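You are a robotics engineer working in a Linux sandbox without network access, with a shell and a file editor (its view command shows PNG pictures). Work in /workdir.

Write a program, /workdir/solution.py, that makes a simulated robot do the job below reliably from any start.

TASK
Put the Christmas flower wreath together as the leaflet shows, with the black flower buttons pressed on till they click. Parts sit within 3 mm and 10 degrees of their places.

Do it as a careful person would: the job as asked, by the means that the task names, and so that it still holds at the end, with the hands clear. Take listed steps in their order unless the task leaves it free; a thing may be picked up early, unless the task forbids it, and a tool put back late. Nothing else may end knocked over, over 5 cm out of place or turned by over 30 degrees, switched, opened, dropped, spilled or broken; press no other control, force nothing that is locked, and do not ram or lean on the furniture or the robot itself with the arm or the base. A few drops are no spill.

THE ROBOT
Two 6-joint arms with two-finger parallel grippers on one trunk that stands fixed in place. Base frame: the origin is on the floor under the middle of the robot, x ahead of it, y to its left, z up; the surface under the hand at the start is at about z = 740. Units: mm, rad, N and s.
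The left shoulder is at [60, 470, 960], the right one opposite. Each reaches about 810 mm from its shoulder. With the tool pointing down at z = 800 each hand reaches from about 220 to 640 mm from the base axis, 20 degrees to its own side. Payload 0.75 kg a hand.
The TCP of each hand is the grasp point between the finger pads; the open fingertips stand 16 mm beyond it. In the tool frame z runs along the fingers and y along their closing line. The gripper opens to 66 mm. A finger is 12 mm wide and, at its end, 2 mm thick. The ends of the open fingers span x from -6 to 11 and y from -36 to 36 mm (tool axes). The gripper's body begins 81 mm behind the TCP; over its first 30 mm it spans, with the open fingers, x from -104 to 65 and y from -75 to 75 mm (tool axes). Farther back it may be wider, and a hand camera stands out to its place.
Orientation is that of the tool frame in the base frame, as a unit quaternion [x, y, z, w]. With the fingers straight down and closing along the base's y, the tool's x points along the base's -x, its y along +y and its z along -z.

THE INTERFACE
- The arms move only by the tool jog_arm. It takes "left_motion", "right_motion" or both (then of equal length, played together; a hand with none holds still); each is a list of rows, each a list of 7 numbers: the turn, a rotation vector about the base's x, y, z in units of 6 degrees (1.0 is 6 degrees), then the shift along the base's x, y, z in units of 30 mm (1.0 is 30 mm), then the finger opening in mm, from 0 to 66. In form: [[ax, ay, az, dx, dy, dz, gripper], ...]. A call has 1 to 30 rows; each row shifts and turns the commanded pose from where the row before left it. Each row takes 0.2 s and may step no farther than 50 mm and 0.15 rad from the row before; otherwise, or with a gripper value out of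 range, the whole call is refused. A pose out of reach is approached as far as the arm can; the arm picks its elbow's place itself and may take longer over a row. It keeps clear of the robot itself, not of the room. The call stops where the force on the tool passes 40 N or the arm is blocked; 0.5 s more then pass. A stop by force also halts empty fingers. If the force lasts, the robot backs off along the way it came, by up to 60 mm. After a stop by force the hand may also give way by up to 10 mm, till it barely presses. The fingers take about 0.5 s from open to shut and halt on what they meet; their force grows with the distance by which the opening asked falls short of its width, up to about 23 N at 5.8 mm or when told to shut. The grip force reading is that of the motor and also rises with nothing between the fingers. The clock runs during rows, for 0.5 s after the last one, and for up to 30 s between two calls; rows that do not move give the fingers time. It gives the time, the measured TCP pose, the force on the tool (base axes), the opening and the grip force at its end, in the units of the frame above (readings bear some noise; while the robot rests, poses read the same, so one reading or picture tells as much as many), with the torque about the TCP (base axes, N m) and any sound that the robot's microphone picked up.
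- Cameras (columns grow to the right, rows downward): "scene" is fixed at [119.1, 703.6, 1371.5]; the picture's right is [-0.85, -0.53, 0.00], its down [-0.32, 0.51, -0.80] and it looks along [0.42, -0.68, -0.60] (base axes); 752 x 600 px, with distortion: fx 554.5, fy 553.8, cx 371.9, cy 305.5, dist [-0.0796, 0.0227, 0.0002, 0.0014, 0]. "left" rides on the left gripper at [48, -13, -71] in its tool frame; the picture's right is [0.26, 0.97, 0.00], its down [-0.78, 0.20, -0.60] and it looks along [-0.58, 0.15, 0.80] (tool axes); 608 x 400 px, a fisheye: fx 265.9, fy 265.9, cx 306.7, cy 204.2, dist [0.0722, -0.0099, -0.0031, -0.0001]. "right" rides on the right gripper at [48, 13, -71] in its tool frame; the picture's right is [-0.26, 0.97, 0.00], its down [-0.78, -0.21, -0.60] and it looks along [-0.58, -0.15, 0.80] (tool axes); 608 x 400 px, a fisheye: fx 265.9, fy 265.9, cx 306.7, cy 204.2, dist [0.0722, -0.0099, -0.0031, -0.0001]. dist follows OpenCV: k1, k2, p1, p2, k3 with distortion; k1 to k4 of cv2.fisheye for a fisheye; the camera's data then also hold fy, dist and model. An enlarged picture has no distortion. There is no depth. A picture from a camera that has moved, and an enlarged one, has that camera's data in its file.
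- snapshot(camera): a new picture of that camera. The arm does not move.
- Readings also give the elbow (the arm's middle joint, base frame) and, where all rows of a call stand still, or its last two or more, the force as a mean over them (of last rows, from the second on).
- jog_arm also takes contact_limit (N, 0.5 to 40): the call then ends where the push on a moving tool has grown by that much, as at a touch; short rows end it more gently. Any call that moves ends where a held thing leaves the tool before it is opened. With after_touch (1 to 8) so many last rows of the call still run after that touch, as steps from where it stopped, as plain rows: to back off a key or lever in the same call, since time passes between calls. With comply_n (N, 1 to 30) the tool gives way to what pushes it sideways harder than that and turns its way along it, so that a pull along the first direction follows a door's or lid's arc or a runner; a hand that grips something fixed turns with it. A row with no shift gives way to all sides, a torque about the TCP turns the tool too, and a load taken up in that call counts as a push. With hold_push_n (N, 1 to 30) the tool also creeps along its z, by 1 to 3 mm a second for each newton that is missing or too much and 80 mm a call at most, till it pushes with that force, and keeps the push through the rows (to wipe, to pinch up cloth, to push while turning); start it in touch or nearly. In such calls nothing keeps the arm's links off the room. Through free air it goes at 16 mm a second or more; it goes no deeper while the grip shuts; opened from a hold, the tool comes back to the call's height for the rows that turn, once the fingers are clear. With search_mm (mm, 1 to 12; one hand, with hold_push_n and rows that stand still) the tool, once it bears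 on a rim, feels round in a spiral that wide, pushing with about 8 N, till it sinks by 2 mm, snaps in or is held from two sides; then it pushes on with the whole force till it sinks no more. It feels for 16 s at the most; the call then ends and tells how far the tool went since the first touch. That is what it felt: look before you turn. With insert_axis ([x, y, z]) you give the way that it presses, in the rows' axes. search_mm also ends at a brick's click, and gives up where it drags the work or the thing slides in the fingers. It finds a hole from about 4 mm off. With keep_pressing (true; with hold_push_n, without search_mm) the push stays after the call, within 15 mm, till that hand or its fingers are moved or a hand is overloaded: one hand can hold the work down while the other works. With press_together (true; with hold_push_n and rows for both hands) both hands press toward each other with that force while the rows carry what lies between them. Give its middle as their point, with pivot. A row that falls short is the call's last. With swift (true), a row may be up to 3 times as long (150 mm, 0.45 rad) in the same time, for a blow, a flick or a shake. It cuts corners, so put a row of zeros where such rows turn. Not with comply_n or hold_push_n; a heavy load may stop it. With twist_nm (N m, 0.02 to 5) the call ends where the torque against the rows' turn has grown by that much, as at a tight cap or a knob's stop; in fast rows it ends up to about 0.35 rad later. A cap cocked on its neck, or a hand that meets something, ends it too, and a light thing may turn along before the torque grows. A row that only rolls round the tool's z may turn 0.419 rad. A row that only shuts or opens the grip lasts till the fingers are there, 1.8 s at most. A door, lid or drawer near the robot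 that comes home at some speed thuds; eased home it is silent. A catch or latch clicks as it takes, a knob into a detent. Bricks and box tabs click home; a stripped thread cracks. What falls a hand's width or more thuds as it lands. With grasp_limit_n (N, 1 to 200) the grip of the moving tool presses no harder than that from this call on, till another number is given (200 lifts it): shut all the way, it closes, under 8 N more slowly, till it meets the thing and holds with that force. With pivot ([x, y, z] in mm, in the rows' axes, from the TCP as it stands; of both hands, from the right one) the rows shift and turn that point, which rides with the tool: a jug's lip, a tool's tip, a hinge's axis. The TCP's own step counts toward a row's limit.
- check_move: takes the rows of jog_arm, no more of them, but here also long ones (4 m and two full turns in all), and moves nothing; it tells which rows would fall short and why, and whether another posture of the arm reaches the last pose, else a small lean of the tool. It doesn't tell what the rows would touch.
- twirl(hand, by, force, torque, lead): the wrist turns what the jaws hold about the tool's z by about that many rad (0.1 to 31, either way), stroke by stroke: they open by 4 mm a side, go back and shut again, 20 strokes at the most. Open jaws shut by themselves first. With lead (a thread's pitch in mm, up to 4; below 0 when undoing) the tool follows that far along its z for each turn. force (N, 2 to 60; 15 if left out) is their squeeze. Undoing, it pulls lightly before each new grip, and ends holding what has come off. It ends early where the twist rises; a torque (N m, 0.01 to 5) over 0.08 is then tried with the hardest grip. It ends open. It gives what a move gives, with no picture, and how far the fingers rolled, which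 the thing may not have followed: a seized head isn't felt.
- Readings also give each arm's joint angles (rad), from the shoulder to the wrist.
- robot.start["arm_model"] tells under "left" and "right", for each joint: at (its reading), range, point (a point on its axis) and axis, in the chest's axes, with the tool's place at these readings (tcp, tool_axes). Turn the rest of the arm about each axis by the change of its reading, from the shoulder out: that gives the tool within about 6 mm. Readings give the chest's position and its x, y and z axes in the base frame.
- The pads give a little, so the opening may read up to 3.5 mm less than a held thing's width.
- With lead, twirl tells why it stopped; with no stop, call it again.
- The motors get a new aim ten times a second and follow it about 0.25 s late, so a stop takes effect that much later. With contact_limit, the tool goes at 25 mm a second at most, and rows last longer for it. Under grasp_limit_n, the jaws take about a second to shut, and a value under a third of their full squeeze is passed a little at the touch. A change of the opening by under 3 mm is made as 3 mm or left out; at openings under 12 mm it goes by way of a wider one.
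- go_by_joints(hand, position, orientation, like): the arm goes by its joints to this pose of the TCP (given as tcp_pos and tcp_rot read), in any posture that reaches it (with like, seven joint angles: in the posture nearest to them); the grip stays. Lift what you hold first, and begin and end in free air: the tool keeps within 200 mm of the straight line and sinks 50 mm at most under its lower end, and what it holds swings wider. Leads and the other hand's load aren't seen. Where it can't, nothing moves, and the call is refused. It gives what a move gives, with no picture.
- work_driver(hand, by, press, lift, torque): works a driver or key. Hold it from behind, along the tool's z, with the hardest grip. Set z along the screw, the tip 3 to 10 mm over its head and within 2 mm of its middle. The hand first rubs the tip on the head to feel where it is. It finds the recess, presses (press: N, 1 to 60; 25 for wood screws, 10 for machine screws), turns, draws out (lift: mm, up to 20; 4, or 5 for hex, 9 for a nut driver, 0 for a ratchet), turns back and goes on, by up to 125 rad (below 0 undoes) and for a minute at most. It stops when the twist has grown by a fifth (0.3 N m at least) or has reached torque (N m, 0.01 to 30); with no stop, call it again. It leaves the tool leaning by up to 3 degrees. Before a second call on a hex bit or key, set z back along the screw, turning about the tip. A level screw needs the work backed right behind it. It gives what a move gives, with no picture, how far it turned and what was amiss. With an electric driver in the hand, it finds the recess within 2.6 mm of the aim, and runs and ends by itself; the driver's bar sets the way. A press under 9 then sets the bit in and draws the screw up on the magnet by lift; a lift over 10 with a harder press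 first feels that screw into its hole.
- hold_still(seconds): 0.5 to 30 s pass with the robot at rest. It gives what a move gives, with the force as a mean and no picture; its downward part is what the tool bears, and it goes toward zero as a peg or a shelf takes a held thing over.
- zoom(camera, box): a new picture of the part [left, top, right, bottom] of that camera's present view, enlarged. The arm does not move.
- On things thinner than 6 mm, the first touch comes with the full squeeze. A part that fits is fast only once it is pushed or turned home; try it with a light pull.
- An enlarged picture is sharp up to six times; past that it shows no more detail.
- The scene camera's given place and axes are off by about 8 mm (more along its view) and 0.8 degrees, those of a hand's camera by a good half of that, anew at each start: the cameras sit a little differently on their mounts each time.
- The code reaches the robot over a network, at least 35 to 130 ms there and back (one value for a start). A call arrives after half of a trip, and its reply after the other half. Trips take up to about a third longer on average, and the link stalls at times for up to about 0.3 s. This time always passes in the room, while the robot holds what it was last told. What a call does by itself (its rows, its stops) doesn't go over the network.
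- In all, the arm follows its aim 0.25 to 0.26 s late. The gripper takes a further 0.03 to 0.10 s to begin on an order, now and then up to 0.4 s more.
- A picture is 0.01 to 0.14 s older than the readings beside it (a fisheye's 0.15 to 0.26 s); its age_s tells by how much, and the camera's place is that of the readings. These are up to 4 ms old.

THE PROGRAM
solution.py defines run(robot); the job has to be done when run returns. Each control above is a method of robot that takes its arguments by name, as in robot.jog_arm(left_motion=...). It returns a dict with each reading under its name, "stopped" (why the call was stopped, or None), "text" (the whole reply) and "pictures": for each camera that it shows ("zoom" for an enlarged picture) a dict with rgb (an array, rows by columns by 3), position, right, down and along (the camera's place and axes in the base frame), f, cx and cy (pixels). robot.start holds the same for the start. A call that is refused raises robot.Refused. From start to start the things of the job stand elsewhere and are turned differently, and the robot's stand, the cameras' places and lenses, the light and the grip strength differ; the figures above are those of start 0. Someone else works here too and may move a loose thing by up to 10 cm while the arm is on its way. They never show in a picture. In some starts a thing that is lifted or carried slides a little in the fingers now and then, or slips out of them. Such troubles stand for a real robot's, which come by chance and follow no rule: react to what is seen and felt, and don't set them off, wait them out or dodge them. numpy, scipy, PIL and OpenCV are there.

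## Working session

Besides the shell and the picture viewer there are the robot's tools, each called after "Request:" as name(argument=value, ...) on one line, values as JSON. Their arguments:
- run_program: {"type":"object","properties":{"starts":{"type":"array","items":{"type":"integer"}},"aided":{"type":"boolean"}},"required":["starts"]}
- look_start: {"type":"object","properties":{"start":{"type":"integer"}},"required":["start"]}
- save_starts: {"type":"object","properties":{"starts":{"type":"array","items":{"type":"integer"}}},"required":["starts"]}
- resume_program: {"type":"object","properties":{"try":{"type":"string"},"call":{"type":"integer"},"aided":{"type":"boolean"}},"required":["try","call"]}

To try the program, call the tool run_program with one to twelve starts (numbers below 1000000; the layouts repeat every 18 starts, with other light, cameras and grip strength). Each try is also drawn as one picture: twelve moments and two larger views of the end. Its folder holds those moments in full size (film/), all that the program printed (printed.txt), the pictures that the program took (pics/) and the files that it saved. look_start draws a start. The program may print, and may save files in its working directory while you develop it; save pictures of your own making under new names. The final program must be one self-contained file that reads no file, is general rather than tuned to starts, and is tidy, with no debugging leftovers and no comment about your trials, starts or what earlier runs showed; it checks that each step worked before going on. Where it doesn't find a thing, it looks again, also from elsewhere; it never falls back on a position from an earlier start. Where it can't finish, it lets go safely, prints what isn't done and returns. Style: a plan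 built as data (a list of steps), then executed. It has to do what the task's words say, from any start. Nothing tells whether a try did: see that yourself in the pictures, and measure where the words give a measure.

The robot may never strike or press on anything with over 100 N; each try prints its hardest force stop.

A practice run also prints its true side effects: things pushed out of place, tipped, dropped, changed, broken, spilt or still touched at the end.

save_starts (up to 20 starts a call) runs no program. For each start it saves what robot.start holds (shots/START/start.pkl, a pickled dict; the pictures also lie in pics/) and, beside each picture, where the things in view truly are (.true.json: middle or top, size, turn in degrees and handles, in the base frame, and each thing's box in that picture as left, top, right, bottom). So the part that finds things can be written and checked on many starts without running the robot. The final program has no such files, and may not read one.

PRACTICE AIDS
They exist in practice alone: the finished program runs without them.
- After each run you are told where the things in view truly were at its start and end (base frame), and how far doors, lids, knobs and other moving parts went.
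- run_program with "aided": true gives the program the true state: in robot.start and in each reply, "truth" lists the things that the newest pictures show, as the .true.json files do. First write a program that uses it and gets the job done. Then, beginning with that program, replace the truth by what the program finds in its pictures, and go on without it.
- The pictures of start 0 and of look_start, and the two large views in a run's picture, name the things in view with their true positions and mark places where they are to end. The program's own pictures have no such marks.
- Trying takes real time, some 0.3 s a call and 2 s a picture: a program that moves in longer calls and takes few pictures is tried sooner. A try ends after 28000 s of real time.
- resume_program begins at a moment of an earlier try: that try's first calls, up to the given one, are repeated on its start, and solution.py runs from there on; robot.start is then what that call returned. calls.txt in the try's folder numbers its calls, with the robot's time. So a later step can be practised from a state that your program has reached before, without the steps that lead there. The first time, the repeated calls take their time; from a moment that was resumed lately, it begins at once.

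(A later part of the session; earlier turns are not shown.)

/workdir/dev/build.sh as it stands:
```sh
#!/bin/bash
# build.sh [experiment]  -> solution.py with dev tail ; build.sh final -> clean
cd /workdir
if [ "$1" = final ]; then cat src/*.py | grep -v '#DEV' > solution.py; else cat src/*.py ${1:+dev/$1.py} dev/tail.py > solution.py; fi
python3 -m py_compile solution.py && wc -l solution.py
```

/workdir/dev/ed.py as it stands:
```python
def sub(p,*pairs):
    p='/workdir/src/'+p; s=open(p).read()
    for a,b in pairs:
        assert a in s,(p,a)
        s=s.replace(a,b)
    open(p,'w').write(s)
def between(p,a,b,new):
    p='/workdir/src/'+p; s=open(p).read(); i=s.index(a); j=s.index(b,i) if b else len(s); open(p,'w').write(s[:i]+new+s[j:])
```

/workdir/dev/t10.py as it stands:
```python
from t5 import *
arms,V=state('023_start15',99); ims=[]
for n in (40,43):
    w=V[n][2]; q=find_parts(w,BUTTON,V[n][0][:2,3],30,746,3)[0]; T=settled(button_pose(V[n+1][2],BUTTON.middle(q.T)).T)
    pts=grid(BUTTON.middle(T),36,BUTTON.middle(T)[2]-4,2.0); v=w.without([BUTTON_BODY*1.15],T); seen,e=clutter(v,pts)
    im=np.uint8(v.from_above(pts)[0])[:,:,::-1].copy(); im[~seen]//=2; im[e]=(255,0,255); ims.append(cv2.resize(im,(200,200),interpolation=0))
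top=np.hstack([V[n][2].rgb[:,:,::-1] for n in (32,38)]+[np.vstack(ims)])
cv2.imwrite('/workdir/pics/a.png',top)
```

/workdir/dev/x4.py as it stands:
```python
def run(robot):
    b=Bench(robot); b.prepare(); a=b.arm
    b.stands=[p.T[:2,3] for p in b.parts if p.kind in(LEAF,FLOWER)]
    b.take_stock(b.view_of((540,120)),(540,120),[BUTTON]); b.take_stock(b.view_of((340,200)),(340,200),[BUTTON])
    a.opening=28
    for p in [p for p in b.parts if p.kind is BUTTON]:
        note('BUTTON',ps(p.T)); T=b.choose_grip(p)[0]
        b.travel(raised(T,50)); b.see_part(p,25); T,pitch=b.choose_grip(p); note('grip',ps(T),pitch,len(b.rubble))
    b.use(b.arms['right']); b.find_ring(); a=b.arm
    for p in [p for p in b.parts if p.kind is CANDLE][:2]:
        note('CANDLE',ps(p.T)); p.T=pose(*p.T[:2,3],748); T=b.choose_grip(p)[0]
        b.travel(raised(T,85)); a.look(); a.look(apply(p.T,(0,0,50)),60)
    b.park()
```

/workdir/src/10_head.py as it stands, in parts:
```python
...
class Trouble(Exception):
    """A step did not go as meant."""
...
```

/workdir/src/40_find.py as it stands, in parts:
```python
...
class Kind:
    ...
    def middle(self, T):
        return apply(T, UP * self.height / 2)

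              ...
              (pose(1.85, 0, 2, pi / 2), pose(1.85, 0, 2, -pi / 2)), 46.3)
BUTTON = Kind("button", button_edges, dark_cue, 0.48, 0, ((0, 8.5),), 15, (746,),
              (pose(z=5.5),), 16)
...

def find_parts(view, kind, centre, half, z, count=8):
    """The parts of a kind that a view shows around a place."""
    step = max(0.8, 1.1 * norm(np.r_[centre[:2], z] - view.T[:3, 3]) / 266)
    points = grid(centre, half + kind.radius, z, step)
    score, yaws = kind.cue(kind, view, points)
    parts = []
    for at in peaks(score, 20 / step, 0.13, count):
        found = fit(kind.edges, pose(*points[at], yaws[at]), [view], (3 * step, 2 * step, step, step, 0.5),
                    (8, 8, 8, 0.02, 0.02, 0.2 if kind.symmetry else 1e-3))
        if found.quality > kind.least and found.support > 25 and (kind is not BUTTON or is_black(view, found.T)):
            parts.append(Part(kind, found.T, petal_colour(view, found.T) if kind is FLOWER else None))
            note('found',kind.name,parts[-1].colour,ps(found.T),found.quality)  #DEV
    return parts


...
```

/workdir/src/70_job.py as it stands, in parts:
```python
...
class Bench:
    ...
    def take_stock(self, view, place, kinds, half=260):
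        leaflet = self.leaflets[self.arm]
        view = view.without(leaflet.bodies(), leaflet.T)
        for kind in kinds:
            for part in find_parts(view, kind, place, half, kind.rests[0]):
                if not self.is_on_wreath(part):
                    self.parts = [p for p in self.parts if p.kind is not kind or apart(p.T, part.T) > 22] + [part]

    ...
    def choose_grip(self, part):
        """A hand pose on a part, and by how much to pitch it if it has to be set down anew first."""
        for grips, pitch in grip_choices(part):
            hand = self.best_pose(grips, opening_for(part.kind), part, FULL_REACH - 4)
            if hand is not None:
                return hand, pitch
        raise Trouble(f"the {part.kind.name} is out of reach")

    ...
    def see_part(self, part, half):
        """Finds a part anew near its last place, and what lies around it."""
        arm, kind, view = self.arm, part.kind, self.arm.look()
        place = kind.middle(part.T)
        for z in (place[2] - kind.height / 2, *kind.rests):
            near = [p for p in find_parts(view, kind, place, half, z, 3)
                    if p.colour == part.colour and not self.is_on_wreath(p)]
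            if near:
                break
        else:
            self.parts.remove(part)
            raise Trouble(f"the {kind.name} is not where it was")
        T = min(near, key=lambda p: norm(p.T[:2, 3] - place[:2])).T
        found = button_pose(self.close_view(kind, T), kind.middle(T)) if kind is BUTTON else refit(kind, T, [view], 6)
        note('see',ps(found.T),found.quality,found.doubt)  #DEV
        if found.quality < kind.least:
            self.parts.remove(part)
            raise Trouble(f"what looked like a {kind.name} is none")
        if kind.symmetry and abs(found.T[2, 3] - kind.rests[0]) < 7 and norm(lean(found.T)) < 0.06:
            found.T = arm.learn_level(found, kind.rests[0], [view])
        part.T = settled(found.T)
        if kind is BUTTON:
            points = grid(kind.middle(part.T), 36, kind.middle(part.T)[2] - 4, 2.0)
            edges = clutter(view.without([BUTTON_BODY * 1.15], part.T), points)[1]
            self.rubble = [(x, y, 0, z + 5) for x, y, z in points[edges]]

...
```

View /workdir/pics/a.png

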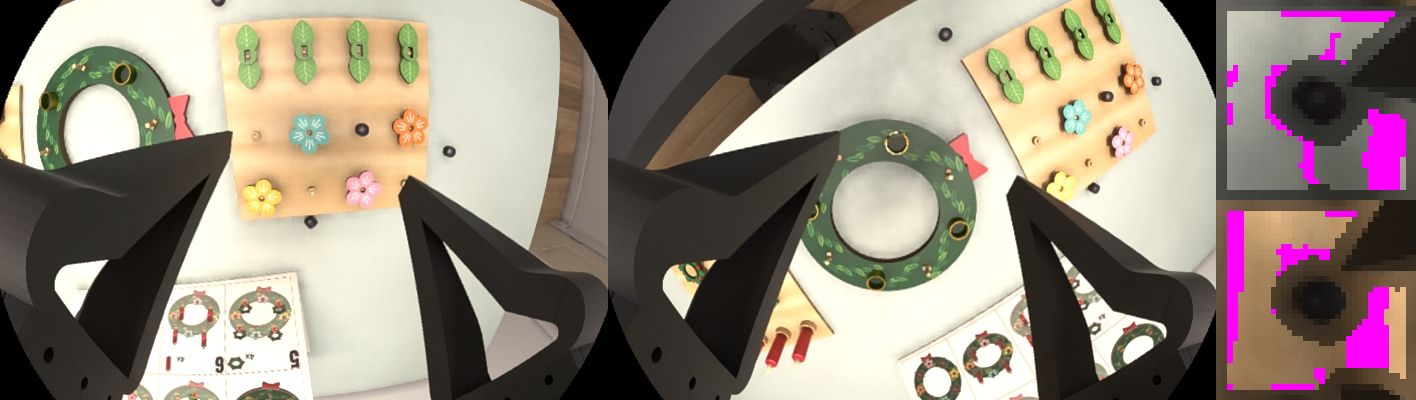

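```bash
cd /workdir && python3 - <<'E'
import sys; sys.path.insert(0,'dev')
from ed import *
sub('70_job.py',("kind.middle(part.T)[2] - 4, 2.0)","kind.middle(part.T)[2] - 4, 0.8)"),("for x, y, z in points[edges]]","for x, y, z in points[edges][::5]]"),
 ("find_parts(view, kind, place, half, kind.rests[0]):","find_parts(view, kind, place, half, kind.rests[0], 30 if kind is BUTTON else 8):"),
 ('''        raise Trouble(f"the {part.kind.name} is out of reach")''','''        self.parts.remove(part)
        raise Trouble(f"the {part.kind.name} is out of reach")'''))
sub('40_find.py',("dark_cue, 0.48,","dark_cue, 0.5,"),("z, count=8):","z, count):"))
E
sed -i 's/-4,2.0)/-4,0.8)/' dev/t10.py; echo 'print([(p.T[:3,3].round()) for p in find_parts(V[38][2],BUTTON,(340,200),260,746,30)])' >> dev/t10.py
python3 - <<'E'
s=open('/workdir/dev/x4.py').read()
s=s.replace("for p in [p for p in b.parts if p.kind is BUTTON]:","for p in [p for p in b.parts if p.kind is BUTTON and 100<p.T[1,3]<420]:")
open('/workdir/dev/x4.py','w').write(s)
E
dev/build.sh x4; cd dev; python3 t10.py; python3 -c "
import cv2; cv2.imwrite('/workdir/pics/a.png',cv2.imread('/workdir/pics/a.png')[:,-200:])"
```

```text
1753 solution.py
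[array([544., 383., 746.]), array([267., 283., 737.])]
```

View /workdir/pics/a.png

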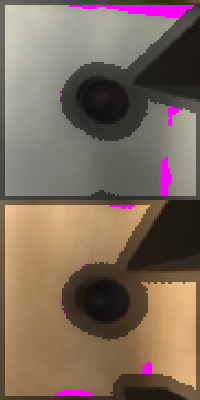

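Request:
run_program(starts=[15])

```text
start 15: the program ran to its end; ended at 65 s after 40 calls; force stops 0; side effects: none; picture: runs/024_start15/film.png
truly, at the start (base frame, mm): wreath ring middle [438.0, 117.0, 759.0], turned -177.0 degrees; wooden leaf pair middle [358.0, 517.0, 760.0], turned -178.0 degrees; pink wooden flower middle [530.0, 461.0, 760.0], turned 92.0 degrees; holly collar middle [358.0, -123.0, 761.0], turned 109.0 degrees; red battery candle middle [537.0, -122.0, 794.0], turned 79.0 degrees; wooden leaf pair middle [361.0, 453.0, 760.0], turned -178.0 degrees; orange wooden flower middle [451.0, 522.0, 760.0], turned 117.0 degrees; holly collar middle [340.0, -221.0, 761.0], turned 109.0 degrees; red battery candle middle [526.0, -177.0, 794.0], turned 79.0 degrees; wooden leaf pair middle [363.0, 389.0, 760.0], turned -178.0 degrees; teal wooden flower middle [456.0, 394.0, 760.0], turned 142.0 degrees; holly collar middle [447.0, -140.0, 761.0], turned 109.0 degrees; red battery candle middle [516.0, -232.0, 794.0], turned 79.0 degrees; wooden leaf pair middle [365.0, 325.0, 760.0], turned -178.0 degrees; yellow wooden flower middle [534.0, 332.0, 760.0], turned 167.0 degrees; holly collar middle [428.0, -238.0, 761.0], turned 109.0 degrees
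truly, at the end (base frame, mm): wreath ring middle [438.0, 117.0, 759.0], turned -177.0 degrees; pink wooden flower middle [530.0, 461.0, 760.0], turned 92.0 degrees; holly collar middle [358.0, -123.0, 761.0], turned 109.0 degrees; red battery candle middle [537.0, -122.0, 794.0], turned 79.0 degrees; orange wooden flower middle [451.0, 522.0, 760.0], turned 117.0 degrees; holly collar middle [340.0, -221.0, 761.0], turned 109.0 degrees; red battery candle middle [526.0, -177.0, 794.0], turned 79.0 degrees; wooden leaf pair middle [363.0, 389.0, 760.0], turned -178.0 degrees; teal wooden flower middle [456.0, 394.0, 760.0], turned 142.0 degrees; holly collar middle [447.0, -140.0, 761.0], turned 109.0 degrees; red battery candle middle [516.0, -232.0, 794.0], turned 79.0 degrees; wooden leaf pair middle [365.0, 325.0, 760.0], turned -178.0 degrees; yellow wooden flower middle [534.0, 332.0, 760.0], turned 167.0 degrees; holly collar middle [428.0, -238.0, 761.0], turned 109.0 degrees; red battery candle middle [505.0, -287.0, 794.0], turned 79.0 degrees; flower button middle [455.0, 457.0, 763.0], turned 92.0 degrees
Traceback (most recent call last):
  File "solution.py", line 1744, in run
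    try: _run(REC)
         ~~~~^^^^^
  File "solution.py", line 1704, in run
    b.travel(raised(T,50)); b.see_part(p,25); T,pitch=b.choose_grip(p); note('grip',ps(T),pitch,len(b.rubble))
                            ~~~~~~~~~~^^^^^^
  File "solution.py", line 1428, in see_part
    raise Trouble(f"the {kind.name} is not where it was")
<run_path>.Trouble: the button is not where it was
```

```bash
cd /workdir && wc -l src/* && cat src/10_head* src/20_shapes* src/30_vision*
```

```text
   95 src/10_head.py
  244 src/20_shapes.py
  140 src/30_vision.py
  276 src/40_find.py
  286 src/50_arm.py
   94 src/60_slide.py
  561 src/70_job.py
 1696 total
"""Puts the Christmas flower wreath together.

Everything is measured with the hand cameras, by fitting edge models of the ring and the parts.
The ring is slid and turned on the table so that each peg or cup comes within reach of the arm
that has its part. Units are mm and rad. A hand's frame lies between its fingertips, with z up
along the fingers, y along their closing line and x away from the camera.
"""
import copy
import re
from dataclasses import dataclass
from typing import Callable

import cv2
import numpy as np
from numpy import pi, radians
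from numpy.linalg import norm
from scipy import ndimage
from scipy.spatial.transform import Rotation

TABLE, BOARD = 740.0, 748.0
UP = np.array([0.0, 0.0, 1.0])


class Trouble(Exception):
    """A step did not go as meant."""


# ---------------------------------------------------------------- poses

def rot(vector):
    return cv2.Rodrigues(np.array(vector, float))[0]


def rotvec(matrix):
    return Rotation.from_matrix(matrix).as_rotvec()


def frame(axes, origin):
    T = np.eye(4)
    T[:3, :3], T[:3, 3] = axes, origin
    return T


def pose(x=0.0, y=0.0, z=0.0, yaw=0.0, pitch=0.0):
    return frame(rot(UP * yaw) @ rot([0, pitch, 0]), (x, y, z))


def inv(T):
    return frame(T[:3, :3].T, -T[:3, :3].T @ T[:3, 3])


def apply(T, points):
    return np.asarray(points) @ T[:3, :3].T + T[:3, 3]


def raised(T, height):
    return pose(z=height) @ T


def offset(T, origin):
    """Shift and turn, in base axes, that lead from the pose origin to T."""
    return np.r_[T[:3, 3] - origin[:3, 3], rotvec(T[:3, :3] @ origin[:3, :3].T)]


def moved(T, step):
    return frame(rot(step[3:]) @ T[:3, :3], T[:3, 3] + step[:3])


def lean(T):
    """The level rotation vector that takes the vertical to the z axis of T."""
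    axis = np.cross(UP, T[:3, 2])
    return axis * np.arctan2(norm(axis), T[2, 2]) / (norm(axis) + 1e-12)


def heading(T):
    axes = rot(-lean(T)) @ T[:3, :3]
    return np.arctan2(axes[1, 0], axes[0, 0])


def upright(T):
    return pose(*T[:3, 3], heading(T))


def wrap(angle, period=2 * pi):
    return (angle + period / 2) % period - period / 2


def unit(angle):
    return np.stack([np.cos(angle), np.sin(angle)], -1)


def apart(A, B):
    """Distance of two poses, seen from above."""
    return norm(A[:2, 3] - B[:2, 3])


# ---------------------------------------------------------------- edge models
# A model maps the camera's place, in the thing's frame, to rows of visible edge points:
# point, tangent, outward normal, colour step from outside to inside (zero: any), weight.

ANY = np.zeros(3)
BRIGHT = np.ones(3) / 3 ** 0.5
GREEN = np.array([-1, 1, 0]) / 2 ** 0.5
RED = -GREEN


def edges(points, tangent, normal, shade, weight=1.0):
    columns = [np.broadcast_to(c, (len(points), 3)) for c in (points, tangent, normal, shade)]
    return np.column_stack(columns + [np.broadcast_to(weight, len(points))])


def line(a, b, normal, shade, count, weight=1.0):
    along = np.subtract(b, a)
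    points = a + (np.arange(count)[:, None] + 0.5) / count * along
    return edges(points, along / norm(along), normal, shade, weight)


def circle(radius, count, centre=(0, 0)):
    """A flat curve, as rows of x, y and normal; a negative radius makes a hole."""
    u = unit((np.arange(count) + 0.5) * 2 * pi / count)
    return np.c_[centre + abs(radius) * u, np.sign(radius) * u]


def polyline(corners, count):
    corners = np.array(corners, float)
    steps = np.diff(corners, axis=0)
    length = np.r_[0, np.cumsum(norm(steps, axis=1))]
    s = (np.arange(count) + 0.5) * length[-1] / count
    t = steps[np.searchsorted(length, s) - 1]
    return np.c_[np.interp(s, length, corners[:, 0]), np.interp(s, length, corners[:, 1]),
                 t[:, ::-1] * [1, -1] / norm(t, axis=1)[:, None]]


def stroke(a, b, width, count):
    middle = polyline([a, b], count)
    return np.vstack([np.c_[middle[:, :2] + s * middle[:, 2:] * width / 2, s * middle[:, 2:]]
                      for s in (1, -1)])


def repeated(times, *curves, mirror=True):
    c = np.vstack(curves)
    if mirror:
        c = np.r_[c, c * [1, -1, 1, -1]]
    turns = [rot(UP * 2 * pi * i / times)[:2, :2].T for i in range(times)]
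    return np.vstack([np.c_[c[:, :2] @ R, c[:, 2:] @ R] for R in turns])


def rim(curve, z, shade, weight=1.0):
    zero = np.zeros(len(curve))
    return edges(np.c_[curve[:, :2], zero + z], np.c_[-curve[:, 3], curve[:, 2], zero],
                 np.c_[curve[:, 2:], zero], shade, weight)


def facing(curve, eye):
    """Cosine between the wall under a curve and the line of sight."""
    to_eye = eye[:2] - curve[:, :2]
    return (to_eye * curve[:, 2:]).sum(1) / np.sqrt((to_eye ** 2).sum(1) + eye[2] ** 2)


def plate(curve, bottom, top, eye, shade=BRIGHT):
    f = facing(curve, eye)
    return np.r_[rim(curve, top, np.where(f[:, None] > 0.05, shade, ANY),
                     np.where(abs(f - 0.03) < 0.06, 0.3, 1.0)),
                 rim(curve, bottom, ANY, (f > 0.2) * 0.3)]


def flanks(centre, radius, bottom, top, eye, shade, count, weight=1.0):
    """The two outlines of an upright cylinder."""
    to_eye = eye[:2] - centre
    half = np.arccos(min(radius / (norm(to_eye) + 1e-9), 1))
    weight *= norm(to_eye) > radius + 0.12 * eye[2]
    return np.vstack([line(np.r_[centre + radius * u, bottom], np.r_[centre + radius * u, top],
                           np.r_[u, 0], shade, count, weight)
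                      for u in unit(np.arctan2(to_eye[1], to_eye[0]) + np.array([half, -half]))])


def behind(rows, eye, posts):
    """The rows that the upright cylinders (x, y, radius, top) do not hide."""
    for x, y, radius, top in posts:
        ray, start = eye - rows[:, :3], rows[:, :2] - (x, y)
        end = (top - rows[:, 2]) / ray[:, 2]
        nearest = -(start * ray[:, :2]).sum(1) / ((ray[:, :2] ** 2).sum(1) + 1e-9)
        t = np.clip(nearest, 0, np.maximum(end, 0))
        rows = rows[(end < 1e-3) | (norm(start + t[:, None] * ray[:, :2], axis=1) > radius)]
    return rows


def lathe(profile):
    u = unit(np.arange(48) * pi / 24)
    return np.vstack([np.c_[r * u, np.full(48, z)] for r, z in profile])


def silhouette(body, eye, shade, count):
    """The outline of a convex body, given as points."""
    middle = body.mean(0)
    ahead = (middle - eye) / norm(middle - eye)
    right = np.cross(ahead, [0.6, 0.8, 0])
    rays = body - eye
    uv = rays @ np.c_[right, np.cross(ahead, right)] / (rays @ ahead)[:, None]
    hull = cv2.convexHull(np.float32(uv * 1e3), returnPoints=False).ravel()
    hull = np.r_[hull, hull[0]]
    length = np.r_[0, np.cumsum(norm(np.diff(uv[hull], axis=0), axis=1))]
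    s = (np.arange(count) + 0.5) * length[-1] / count
    points = np.stack([np.interp(s, length, c) for c in body[hull].T], 1)
    tangent = np.diff(body[hull], axis=0)[np.searchsorted(length, s) - 1]
    normal = np.cross(tangent, points - eye)
    normal *= (np.sign((normal * (points - middle)).sum(1)) / norm(normal, axis=1))[:, None]
    return edges(points, tangent / norm(tangent, axis=1)[:, None], normal, shade)


LEAF_OUTLINE = repeated(2, polyline(
    [(38.5, 0), (37.4, 2.44), (35, 5.15), (31.2, 8.37), (27.1, 10.76), (23, 12.39), (18.4, 13),
     (14.7, 12.66), (10.5, 11.23), (8, 9.6)], 24))
LEAF_VEINS = np.r_[
    repeated(2, *[stroke((x + 1.5, 1.6), (x + 6, 6.5), 0.55, 3) for x in (12, 18, 24)]),
    repeated(2, stroke((13, 0), (35, 0), 0.85, 10), mirror=False)]
LEAF_SLOT = repeated(2, polyline([(0, 3.38), (6.4, 3.38)], 5), polyline([(6.95, 2.9), (6.95, 0)], 3))

PETAL = np.linspace(0, 1.52, 20)
FLOWER_OUTLINE = repeated(5, polyline((14.6, 0) + unit(PETAL) * (10.4, 9.5), 11))
FLOWER_STROKES = np.r_[
    repeated(5, stroke(9.3 * unit(radians(16)), 15.5 * unit(radians(16)), 1.36, 3)),
    repeated(5, stroke((9.3, 0), (19, 0), 1.36, 5), [(8.3, 0, -1, 0), (19.8, 0, 1, 0)], mirror=False)]

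BERRY = 20.62 * unit(pi / 6)
COLLAR_OUTLINE = repeated(
    6, polyline([(29.5, 0), (28.7, 1.82), (26.3, 3.44), (24.3, 6.81)], 7),
    polyline([(24.1, 6.81), (21.9, 5.4)], 2),
    polyline(BERRY + 3.87 * unit(radians(np.linspace(-40, 30, 6))), 3))
COLLAR_BERRIES = repeated(6, circle(3.21, 14, BERRY), mirror=False)
COLLAR_VEINS = repeated(6, stroke((19, 0), (28, 0), 0.7, 5), mirror=False)

BUTTON_PROFILE = np.array([(3.2, 0), (8, 0), (8, 10.3), (7.2, 12.4), (4.2, 14.4), (0.3, 15)])
BUTTON_BODY = lathe(BUTTON_PROFILE)
CANDLE_RADIUS, CANDLE_TOP = 10.5, 74.0


def leaf_edges(eye):
    blade = np.r_[plate(LEAF_OUTLINE, 0, 4.5, eye), rim(LEAF_VEINS, 4.5, BRIGHT, 0.6)]
    return np.r_[behind(blade, eye, [(0, 0, 11, 8)]), rim(LEAF_SLOT, 8, BRIGHT),
                 rim(circle(10.5, 40), 8, ANY, 0.5)]


def flower_edges(eye):
    return np.r_[plate(FLOWER_OUTLINE, 3.5, 8, eye), rim(FLOWER_STROKES, 8, BRIGHT, 0.7),
                 rim(circle(-4.15, 20), 8, ANY)]


def collar_edges(eye):
    holly = np.r_[plate(COLLAR_OUTLINE, 2, 6.5, eye, GREEN), rim(COLLAR_BERRIES, 6.5, RED),
                  rim(COLLAR_VEINS, 6.5, BRIGHT, 0.7)]
    hub = np.r_[circle(17.3, 48), circle(-14.8, 48)]
    return np.r_[behind(holly, eye, [(0, 0, 17.8, 10)]),
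                 rim(hub, 10, BRIGHT, (facing(hub, eye) > 0.08) * 0.5)]


def creases(profile, eye):
    """The circles at the corners of a turned body's profile, but for the last, where they show."""
    rows, before = [], False
    for (r, z), (dr, dz) in zip(profile, np.diff(profile, axis=0)):
        curve = circle(r, 32)
        sight = eye - np.c_[curve[:, :2], np.full(len(curve), z)]
        after = (dz * (sight[:, :2] * curve[:, 2:]).sum(1) - dr * sight[:, 2]) > 0.1 * np.hypot(dr, dz) * norm(eye)
        rows.append(rim(curve, z, ANY, after | before))
        before = after
    return np.vstack(rows)


def button_edges(eye):
    outline = silhouette(BUTTON_BODY, eye, -BRIGHT, 60)
    return outline if norm(eye) > 200 else np.r_[outline, creases(BUTTON_PROFILE[:5], eye)]


def candle_edges(eye):
    end = circle(CANDLE_RADIUS, 48)
    near = facing(end, eye) > 0.03
    return np.r_[flanks(np.zeros(2), CANDLE_RADIUS, 1, CANDLE_TOP - 2, eye, RED, 36),
                 rim(end[near], 0, RED), rim(end, CANDLE_TOP, np.where(near[:, None], BRIGHT, RED))]


RING_TOP, RING_OUTER, RING_INNER, RING_MIDDLE = TABLE + 14, 122.4, 72.3, 97.5
PEGS = RING_MIDDLE * unit(radians([0, 90, 180, 270]))
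CUPS = RING_MIDDLE * unit(radians([45, 135, 225, 315]))
PEG_HEIGHT, CUP_HEIGHT = 24.4, 16.0


def band_edges(eye):
    curve = np.r_[circle(RING_OUTER, 240), circle(-RING_INNER, 150)]
    f = facing(curve, eye)
    return np.r_[rim(curve, 0, np.where(f[:, None] > 0, GREEN, -BRIGHT), abs(f - 0.04) > 0.06),
                 rim(curve, TABLE - RING_TOP, -BRIGHT, (f > 0.1) * 0.3)]


def cup_edges(eye):
    rows = []
    for cup in CUPS:
        bore = circle(-11, 32, cup)
        rows += [rim(circle(13.3, 40, cup), CUP_HEIGHT, BRIGHT),
                 rim(bore, CUP_HEIGHT - 1, BRIGHT, (facing(bore, eye) > -0.5) * 0.5)]
    return np.vstack(rows)


def peg_edges(peg, eye):
    tip = circle(2.95, 12, peg)
    return np.r_[flanks(peg, 2.95, 9, PEG_HEIGHT - 4, eye, RED, 6),
                 rim(tip, PEG_HEIGHT - 2, BRIGHT, facing(tip, eye) > -0.45)]


def finger_point(gap, side, far, outer, height):
    """A point on one of the four long edges of a finger."""
    x = 4.9 + 0.375 * height if far else -4.9 - 0.185 * height
    y = gap / 2 + (1.9 + 0.45 * height if outer else 0.103 * height - 0.17)
    return np.array([x, side * y, height])


def finger_edges(gap, eye):
    rows = []
    for side in (1, -1):
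        def at(far, outer, height):
            return finger_point(gap, side, far, outer, height)
        inside_seen = float(gap / 2 - side * eye[1] > 4)
        rows += [line(at(0, 1, 1), at(0, 1, 22), (-1, side, -0.5), -BRIGHT, 20),
                 line(at(1, 0, 1), at(1, 0, 55), (1, 0, 0), -BRIGHT, 30, inside_seen),
                 line(at(0, 0, 0) + (1, 0, 0), at(1, 0, 0) - (1, 0, 0), -UP, -BRIGHT, 12, inside_seen),
                 line(at(0, 0, 0), at(0, 1, 0), -UP, -BRIGHT, 2, 0.5)]
    return np.vstack(rows)


def finger_bodies(gap):
    """Convex pieces of the fingers, as points: the wedge, its knuckle and its base."""
    bodies = []
    for side in (1, -1):
        bodies.append([finger_point(gap, side, far, outer, h)
                       for far in (0, 1) for outer in (0, 1) for h in np.linspace(0, 70, 15)])
        across = side * (gap / 2 + np.linspace(6.9, 27, 4))
        bodies.append([(x, y, z) for x, z in circle(10.4, 16, (-12.7, 65.4))[:, :2] for y in across])
        bodies.append([(x, y * 1.04, z) for x in (-12.7, 0, 26.6) for y in across for z in (70, 85)])
    return [np.array(body) for body in bodies]


# ---------------------------------------------------------------- pictures and fitting

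def sample(image, uv):
    return cv2.remap(image, np.ascontiguousarray(uv, np.float32), None, cv2.INTER_LINEAR,
                     borderMode=cv2.BORDER_REPLICATE)


class View:
    """A picture with its camera's pose T and a mask of the pixels that show the room."""

    def __init__(self, picture, T):
        self.rgb = np.asarray(picture["rgb"])
        self.f, self.centre = picture["f"], np.array([picture["cx"], picture["cy"]])
        self.fisheye = np.array(picture["dist"]) if picture.get("model") == "fisheye" else None
        self.T = T
        self.mask = np.ones(self.rgb.shape[:2], np.uint8)
        if self.fisheye is not None:
            rows, columns = np.indices(self.mask.shape)
            self.mask[np.hypot(columns - self.centre[0], rows - self.centre[1]) > 300] = 0
        self.slopes = {}

    def project(self, points):
        c = (points - self.T[:3, 3]) @ self.T[:3, :3]
        if self.fisheye is None:
            return self.centre + self.f * c[..., :2] / np.maximum(c[..., 2:], 0.5)
        r = np.hypot(c[..., 0], c[..., 1]) + 1e-9
        angle = np.arctan2(r, c[..., 2])
        bent = angle * np.polyval(np.r_[self.fisheye[::-1], 1], np.minimum(angle, 1.4) ** 2)
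        return self.centre + c[..., :2] * (self.f * bent / r)[..., None]

    def shows(self, uv):
        height, width = self.mask.shape
        u, v = np.round(uv[..., 0]).astype(int), np.round(uv[..., 1]).astype(int)
        inside = (u > 2) & (u < width - 3) & (v > 2) & (v < height - 3)
        return inside & (self.mask[v * inside, u * inside] > 0)

    def without(self, bodies, T):
        """The same view with convex bodies at the pose T masked out."""
        view = copy.copy(self)
        view.mask = self.mask.copy()
        for body in bodies:
            hull = cv2.convexHull(np.int32(self.project(apply(T, body))))
            cv2.fillConvexPoly(view.mask, hull, 0)
            cv2.polylines(view.mask, [hull], True, 0, 7)
        return view

    def gradient(self, blur):
        if blur not in self.slopes:
            image = cv2.GaussianBlur(np.float32(self.rgb), (0, 0), blur)
            self.slopes[blur] = [cv2.Sobel(image, -1, dx, 1 - dx, scale=blur * 0.31) for dx in (1, 0)]
        return self.slopes[blur]

    def from_above(self, points):
        """Colours and visibility of a grid of points."""
        uv = self.project(points)
        return np.float32(sample(self.rgb, uv)), self.shows(uv)

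    def colour(self, points):
        colours, seen = self.from_above(points[None])
        return np.median(colours[seen], 0) if seen.sum() > 2 else np.full(3, np.nan)


def grid(centre, half, z, step):
    ticks = np.arange(-half, half + step / 2, step)
    x, y = np.meshgrid(centre[0] + ticks, centre[1] + ticks)
    return np.dstack([x, y, np.full_like(x, z)])


def match(view, model, T, slack):
    """Seeks each model edge along its normal, about slack mm to either side.

    Gives for each point: where it is, the offset found and its change with the point's place
    (both in units of the slack), the confidence in that edge, and the model's weight.
    """
    rows = model(apply(inv(T), view.T[:3, 3]))
    rows = rows[(rows[:, 12] > 0) & view.shows(view.project(apply(T, rows[:, :3])))]
    if len(rows) < 3:
        return np.zeros((0, 9))
    points, shade = apply(T, rows[:, :3]), rows[:, 9:12]
    uv = view.project(points)
    change = np.stack([(view.project(points + 0.05 * e) - uv) / 0.05 for e in np.eye(3)], 2)
    tangent, outward = (np.einsum("nij,nj->ni", change, rows[:, k:k + 3] @ T[:3, :3].T) for k in (3, 6))
    tangent /= norm(tangent, axis=1)[:, None] + 1e-9
    normal = tangent[:, ::-1] * [1, -1]
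    normal *= np.sign((outward * normal).sum(1))[:, None]

    width = max(slack * view.f / np.median(norm(points - view.T[:3, 3], axis=1)), 1.0)
    blur = 0.8 if width < 2.5 and view.f < 500 else 1.5 if width < 8 else 3.0
    reach = np.ceil(4.4 * width / blur) + 1
    steps = np.arange(-reach, reach + 1) * blur / 2
    probes = uv[:, None] + normal[:, None] * steps[:, None]
    gx, gy = (sample(g, probes) for g in view.gradient(blur))

    def contrast(direction):
        g = gx * direction[:, None, :1] + gy * direction[:, None, 1:]
        return np.where(shade.any(1)[:, None], -(g * shade[:, None]).sum(2), norm(g, axis=2))

    across = contrast(normal)
    strength = np.maximum(across - 1.2 * abs(contrast(tangent)), 0)[:, 1:-1]
    strength *= (across[:, 1:-1] >= across[:, :-2]) & (across[:, 1:-1] > across[:, 2:])
    strength *= view.shows(probes[:, 1:-1])
    best = (strength / (strength + 15) * np.exp(-0.3 * (steps[1:-1] / width) ** 2)).argmax(1)
    each = np.arange(len(rows))
    a, b, c = (across[each, best + k] for k in range(3))
    found = steps[best + 1] + blur / 2 * np.clip((a - c) / 2 / np.minimum(a - 2 * b + c, -1e-6), -0.5, 0.5)
    confidence = strength[each, best] ** 2 / (strength[each, best] ** 2 + 8 ** 2)
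    return np.c_[points, found / width, np.einsum("ni,nij->nj", normal, change) / width,
                 confidence, rows[:, 12]]


@dataclass
class Fit:
    T: np.ndarray
    quality: float = 0.0    # share of the visible model edges that were found
    support: float = 0.0    # their number
    doubt: tuple = (np.inf,) * 6


FINE, SHARP = (1.2, 0.7, 0.4, 0.3, 0.3), (0.2, 0.15, 0.15)      # slacks in mm, round by round


def fit(model, guess, views, slacks, prior):
    """Fits a model's pose; prior holds how far each shift and turn may be off the guess."""
    T, stiffness = guess, np.diag(1 / np.square(prior, dtype=float))
    for slack in slacks:
        m = np.vstack([match(view, model, T, slack) for view in views])
        if not len(m):
            return Fit(T)
        J = np.c_[m[:, 4:7], np.cross(m[:, :3] - T[:3, 3], m[:, 4:7])]
        error, trust = m[:, 3], m[:, 7] * m[:, 8]
        pull, step = stiffness @ offset(T, guess), np.zeros(6)
        for scale in (1.5, 1, 0.7, 0.5, 0.5):
            weight = trust / (1 + ((error - J @ step) / scale) ** 2) ** 2
            information = J.T @ (J * weight[:, None]) + stiffness
            step = np.linalg.solve(information, J.T @ (weight * error) - pull)
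        T = moved(T, step)
    support = trust[abs(error - J @ step) < 1].sum()
    return Fit(T, support / m[:, 8].sum(), support, np.sqrt(np.diag(np.linalg.inv(information))))
```

```bash
cd /workdir && cat src/40_find*
```

```text
# ---------------------------------------------------------------- finding things

def outline_cue(view, model, points, yaws, blur):
    """For each point of a level grid: how well a flat model fits there, and at which yaw."""
    image, seen = view.from_above(points)
    step = points[0, 1, 0] - points[0, 0, 0]
    image = cv2.GaussianBlur(image, (0, 0), 0.8)
    slope = (cv2.Sobel(image, -1, 1, 0) + 1j * cv2.Sobel(image, -1, 0, 1)) / 8
    field = (slope ** 2).sum(2) / ((abs(slope) ** 2).sum(2) + 5 ** 2) * ndimage.binary_erosion(seen, iterations=2)
    field = [cv2.GaussianBlur(np.float32(part), (0, 0), blur) for part in (field.real, field.imag)]
    rows = model(UP * 350)
    rows = rows[rows[:, 12] > 0]
    half = int(norm(rows[:, :2], axis=1).max() / step) + 2
    scores = []
    for yaw in yaws:
        place = (rows[:, 0] + 1j * rows[:, 1]) * np.exp(1j * yaw) / step + half * (1 + 1j)
        template = np.zeros((2 * half + 1,) * 2, complex)
        np.add.at(template, (np.round(place.imag).astype(int), np.round(place.real).astype(int)),
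                  ((rows[:, 6] + 1j * rows[:, 7]) * np.exp(1j * yaw)) ** 2 / len(rows))
        scores.append(sum(cv2.filter2D(f, -1, np.float32(t), borderType=cv2.BORDER_CONSTANT)
                          for f, t in zip(field, (template.real, template.imag))))
    return np.max(scores, 0), np.asarray(yaws)[np.argmax(scores, 0)]


def flat_cue(kind, view, points):
    yaws = np.arange(0, 2 * pi / kind.symmetry - 0.01, radians(7.5))
    return outline_cue(view, kind.edges, points + UP * (kind.height - 2), yaws, 0.8)


def dark_cue(kind, view, points):
    """Dark spots of a button's size on a light ground."""
    image, seen = view.from_above(points + UP * 7)
    light, step = image.max(2) * seen + 200.0 * ~seen, points[0, 1, 0] - points[0, 0, 0]
    spot = cv2.GaussianBlur(light, (0, 0), 3.5 / step)
    size = int(15 / step) * 2 + 1
    ground = cv2.morphologyEx(spot, cv2.MORPH_CLOSE, cv2.getStructuringElement(cv2.MORPH_ELLIPSE, (size, size)))
    return (1 - spot / (ground + 10)) * 0.6 - 0.1, np.zeros_like(light)


def redness(colour):
    return (colour[..., 0] - colour[..., 1]) / (colour[..., 0] + colour[..., 1] + 10)


def red_cue(kind, view, points):
    """Places where an upright post would be red from foot to top."""
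    layers = [view.from_above(points + UP * z) for z in np.linspace(12, CANDLE_TOP, 6)]
    red = np.mean([np.clip(redness(image) * 10 - 1.7, 0, 1) * seen for image, seen in layers], 0)
    score = cv2.GaussianBlur(red, (0, 0), 6 / (points[0, 1, 0] - points[0, 0, 0]))
    return score - 0.2, np.zeros_like(score)


def peaks(score, spacing, least, count):
    top = np.argwhere((score == ndimage.maximum_filter(score, int(spacing))) & (score > least))
    return sorted(map(tuple, top), key=lambda at: -score[at])[:count]


def petal_colour(view, T):
    spots = repeated(5, [(21.5, 2, 0, 0), (19, 5, 0, 0), (18.5, 3, 0, 0)])
    red, green, blue = view.colour(apply(T, np.c_[spots[:, :2], np.full(len(spots), 8)]))
    if green > red and blue > red:
        return "teal"
    warmth = (green - blue) / (red - blue + 1e-6)
    note('colour',red,green,blue,warmth)  #DEV
    return "pink" if warmth < 0.1 else "orange" if warmth < 0.54 else "yellow"


@dataclass(frozen=True, eq=False)
class Kind:
    name: str
    edges: Callable
    cue: Callable
    least: float            # quality of fit that tells it from other things
    symmetry: int           # 0: round
    discs: tuple            # its shape from above: x and radius of each disc
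    height: float
    rests: tuple            # heights of its underside where it may lie, the usual one first
    grips: tuple            # upright poses of the hand on it
    width: float            # between the fingers
    slants: tuple = (0,)    # degrees by which the hand may lean back to reach it

    @property
    def radius(self):
        return max(x + r for x, r in self.discs)

    def posts(self, T):
        levels = [self.height] if T[2, 2] > 0.95 else np.linspace(0, self.height, 8)
        return [(*p[:2], r + 0.5, p[2] + r * norm(T[:2, 2]))
                for x, r in self.discs for p in apply(T, [(x, 0, z) for z in levels])]

    def middle(self, T):
        return apply(T, UP * self.height / 2)

    def bodies(self):
        return [lathe([(r, 0), (r, self.height)]) + (x, 0, 0) for x, r in self.discs]

    def turns(self):
        count = self.symmetry or 24
        return [pose(yaw=2 * pi * k / count) for k in range(count)]


LEAF = Kind("leaf pair", leaf_edges, flat_cue, 0.38, 2, ((-24, 14.5), (0, 11), (24, 14.5)), 8, (756, 742),
            (pose(z=2),), 21)
FLOWER = Kind("flower", flower_edges, flat_cue, 0.38, 5, ((0, 25),), 8, (756, 742),
              (pose(1.85, 0, 2, pi / 2), pose(1.85, 0, 2, -pi / 2)), 46.3)
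BUTTON = Kind("button", button_edges, dark_cue, 0.5, 0, ((0, 8.5),), 15, (746,),
              (pose(z=5.5),), 16)
COLLAR = Kind("collar", collar_edges, flat_cue, 0.35, 6, ((0, 29.5),), 10, (756, 742),
              (pose(z=2),), 49)
CANDLE = Kind("candle", candle_edges, red_cue, 0.4, 0, ((0, 10.5),), 93, (748,),
              (pose(z=48),), 21, (22, 32))


@dataclass(eq=False)
class Part:
    kind: Kind
    T: np.ndarray
    colour: str = None


def is_black(view, T):
    """Tells a button from a cup's hollow, a shadow or a print: it is grey, on a lighter ground."""
    body = view.colour(apply(T, lathe([(5, 7)])))
    ground = view.colour(apply(T, lathe([(15, 7)])))
    return np.ptp(body) < 10 + 0.15 * body.max() and body.max() < 0.5 * ground.max()


def find_parts(view, kind, centre, half, z, count):
    """The parts of a kind that a view shows around a place."""
    step = max(0.8, 1.1 * norm(np.r_[centre[:2], z] - view.T[:3, 3]) / 266)
    points = grid(centre, half + kind.radius, z, step)
    score, yaws = kind.cue(kind, view, points)
    parts = []
    for at in peaks(score, 20 / step, 0.13, count):
        found = fit(kind.edges, pose(*points[at], yaws[at]), [view], (3 * step, 2 * step, step, step, 0.5),
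                    (8, 8, 8, 0.02, 0.02, 0.2 if kind.symmetry else 1e-3))
        if found.quality > kind.least and found.support > 25 and (kind is not BUTTON or is_black(view, found.T)):
            parts.append(Part(kind, found.T, petal_colour(view, found.T) if kind is FLOWER else None))
            note('found',kind.name,parts[-1].colour,ps(found.T),found.quality)  #DEV
    return parts


def refit(kind, guess, views, doubt):
    """Fits a part near a guess whose place is known to about doubt mm."""
    slacks = tuple(s for s in (4, 2.5, 1.5) if s < doubt) + FINE + (SHARP if views[0].fisheye is None else ())
    return fit(kind.edges, guess, views, slacks, (doubt,) * 3 + (0.03, 0.03, 0.1 if kind.symmetry else 1e-3))


def button_pose(view, middle):
    """Fits a button in an enlarged view, whether it stands, lies or stands on its head."""
    ways = [(0, 0), (0, pi)] + [(yaw, pi / 2) for yaw in np.arange(12) * pi / 6]
    fits = [fit(button_edges, pose(*middle, *way) @ pose(z=-7.5), [view], (2.5, 1.5, 1, 0.6, 0.4) + SHARP,
                (3, 3, 5, 0.01, 0.01, 0.3 if way[1] == pi / 2 else 1e-3)) for way in ways]
    note('ways',np.array([f.quality for f in fits]))  #DEV
    return max(fits, key=lambda f: f.quality)


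class Wreath:
    """The ring's pose, with x towards the bow, and the steps whose parts sit on it."""

    def __init__(self):
        self.T, self.done = None, []

    def posts(self, T=np.eye(4)):
        posts = [(*apply(T, np.r_[xy, 0])[:2], radius, T[2, 3] + top)
                 for places, radius, top in ((CUPS, 14, CUP_HEIGHT), (PEGS, 4, PEG_HEIGHT)) for xy in places]
        return posts + [post for step in self.done for post in step.kind.posts(T @ step.seat)]

    def bodies(self):
        bow = np.array([(x, y, z) for x in (118, 147) for y in (-31, 31) for z in (-14, 0)])
        return [lathe([(RING_OUTER + 1, -14), (RING_OUTER + 1, 0)]), bow] + [
            lathe([(r, 0), (r, top)]) + (x, y, 0) for x, y, r, top in self.posts()]

    def marks(self, eye):
        """The edges that tell how the ring is turned."""
        return behind(np.vstack([cup_edges(eye)] + [peg_edges(peg, eye) for peg in PEGS]), eye, self.posts()[8:])

    def edges(self, eye):
        return np.r_[behind(band_edges(eye), eye, self.posts()), self.marks(eye)]

    def agreement(self, view, T, slack):
        m = match(view, self.marks, T, slack)
        return (m[:, 7] * m[:, 8] * np.exp(-m[:, 3] ** 2)).sum(), m[:, 8].sum()

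    def turned_to_fit(self, view, T, degrees):
        T = max((T @ pose(yaw=a) for a in radians(degrees)), key=lambda T: self.agreement(view, T, 1.2)[0])
        return fit(self.edges, T, [view], FINE, (3, 3, 3, 0.02, 0.02, 0.03))

    def is_sound(self, view, found):
        agreed, expected = self.agreement(view, found.T, 0.5)
        note('ring',ps(found.T),'q',found.quality,round(found.support),'marks',round(agreed),round(expected),found.doubt*np.array([1,1,1,97,97,97]))  #DEV
        return found.quality > 0.45 and found.support > 50 and agreed > 0.25 * expected

    def track(self, view, doubt):
        """Fits the ring near its last pose, known to about doubt mm; None where it is not there."""
        if doubt < 2:
            found = fit(self.edges, self.T, [view], FINE, (doubt, doubt, doubt, 0.01, 0.01, doubt / 100))
        else:
            band = fit(band_edges, self.T, [view], (8, 5, 3, 2, 1.2, 0.8), (doubt,) * 3 + (0.03, 0.03, 1e-3))
            found = self.turned_to_fit(view, band.T, np.arange(-12, 12.1, 0.75))
        return found if self.is_sound(view, found) else None

    def search(self, view, centre, half):
        """Seeks the ring around a place; its turn is found only to within quarter turns."""
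        points = grid(centre, half + RING_OUTER, RING_TOP, 3.0)
        score, _ = outline_cue(view, band_edges, points, [0.0], 1.5)
        bands = [fit(band_edges, pose(*points[at]), [view], (10, 7, 5, 3, 2, 1.2, 0.8),
                     (20, 20, 15, 0.08, 0.08, 1e-3)) for at in peaks(score, 12, 0.02, 3)]
        if not bands:
            return None
        near = 0 if self.T is None else np.degrees(heading(self.T))
        found = self.turned_to_fit(view, max(bands, key=lambda f: f.support).T, near + np.arange(-45, 45))
        return found if self.is_sound(view, found) else None


def bow_turn(view, T):
    """The turn that takes the x axis of a ring's pose to its bow; None where that is not seen."""
    spots = np.array([(r, y, -4.0) for r in (130, 135, 140) for y in (-22, -15, 15, 22)])
    red = np.nan_to_num([redness(view.colour(apply(T @ pose(yaw=k * pi / 2), spots))) for k in range(4)])
    return pose(yaw=red.argmax() * pi / 2) if (red > 0.22).sum() == 1 else None


class Leaflet:
    """The leaflet on its stand: in the way of the hands, and full of pictures of the parts."""

    HALF, HEIGHT, LEAN = 222, 311, radians(30)
    RINGS = [(160, 199), (53, 193), (-53, 193), (-160, 193), (160, 58), (53, 53), (-53, 70), (-160, 71)]

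    def __init__(self, views):
        ellipse = unit(np.arange(8) * pi / 4) * (38, 29)
        pattern = np.r_[ellipse, 0.35 * ellipse[::2], 1.75 * ellipse[1::2]]
        spots = (np.array(self.RINGS)[:, None] + pattern).reshape(-1, 2)
        self.spots = apply(pose(z=TABLE, pitch=self.LEAN), np.c_[np.zeros(len(spots)), spots])
        self.paper = np.tile(np.repeat([-1.0, 1.0], 8), len(self.RINGS))
        best = np.array([720, 0, 0.0])
        for steps, counts in (((12, 12, 0.08), (17, 27, 3)), ((3, 3, 0.02), (4, 4, 4))):
            ticks = np.meshgrid(*[np.arange(-n, n + 1) * step for step, n in zip(steps, counts)])
            guesses = best + np.stack(ticks, -1).reshape(-1, 3)
            scores = self.likeness(views, guesses)
            best, self.score = guesses[scores.argmax()], scores.max()
        self.T = pose(best[0], best[1], TABLE, best[2])
        note('leaflet',best,self.score)  #DEV

    def likeness(self, views, guesses):
        """For rows of x, y and yaw: how much lighter the paper shows than the printed rings."""
        xy = (self.spots[:, :2] @ (1, 1j)) * np.exp(1j * guesses[:, 2:]) + (guesses[:, :2] @ (1, 1j))[:, None]
        points = np.dstack([xy.real, xy.imag, np.broadcast_to(self.spots[:, 2], xy.shape)])
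        total, count = 0, 0
        for view in views:
            image, seen = view.from_above(points)
            light = np.log(image[..., 2] + 25).reshape(len(guesses), -1, 16)
            seen = seen.reshape(light.shape)
            mean = (light * seen).sum(2, keepdims=True) / (seen.sum(2, keepdims=True) + 1e-9)
            total += (np.tanh(8 * (light - mean)) * seen).reshape(len(guesses), -1) @ self.paper
            count += seen.sum((1, 2))
        return total / (count + 60)

    def bodies(self):
        top = self.HEIGHT * unit(pi / 2 - self.LEAN)
        return [np.array([(k * top[0], y, k * top[1]) for k in np.linspace(0, 1, 8)
                          for y in np.linspace(-self.HALF - 8, self.HALF + 8, 8)])]

    def posts(self):
        return [(*apply(self.T, (x + 18, y, 0))[:2], 20, TABLE + (x + 10) / np.tan(self.LEAN))
                for x in range(0, 160, 20) for y in np.linspace(14 - self.HALF, self.HALF - 14, 18)]


def clutter(view, points):
    """Which points of a grid on the table a view shows, and at which of them it shows an edge."""
    image, seen = view.from_above(points)
    image = np.log(cv2.GaussianBlur(image, (0, 0), 0.7) + 25)
    edge = norm(np.hypot(cv2.Sobel(image, -1, 1, 0), cv2.Sobel(image, -1, 0, 1)), axis=2) / 8
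    ray = points - view.T[:3, 3]
    seen = ndimage.binary_erosion(seen, iterations=2) & (norm(ray[..., :2], axis=2) < -1.4 * ray[..., 2])
    return seen, seen & (edge > 0.055)
```

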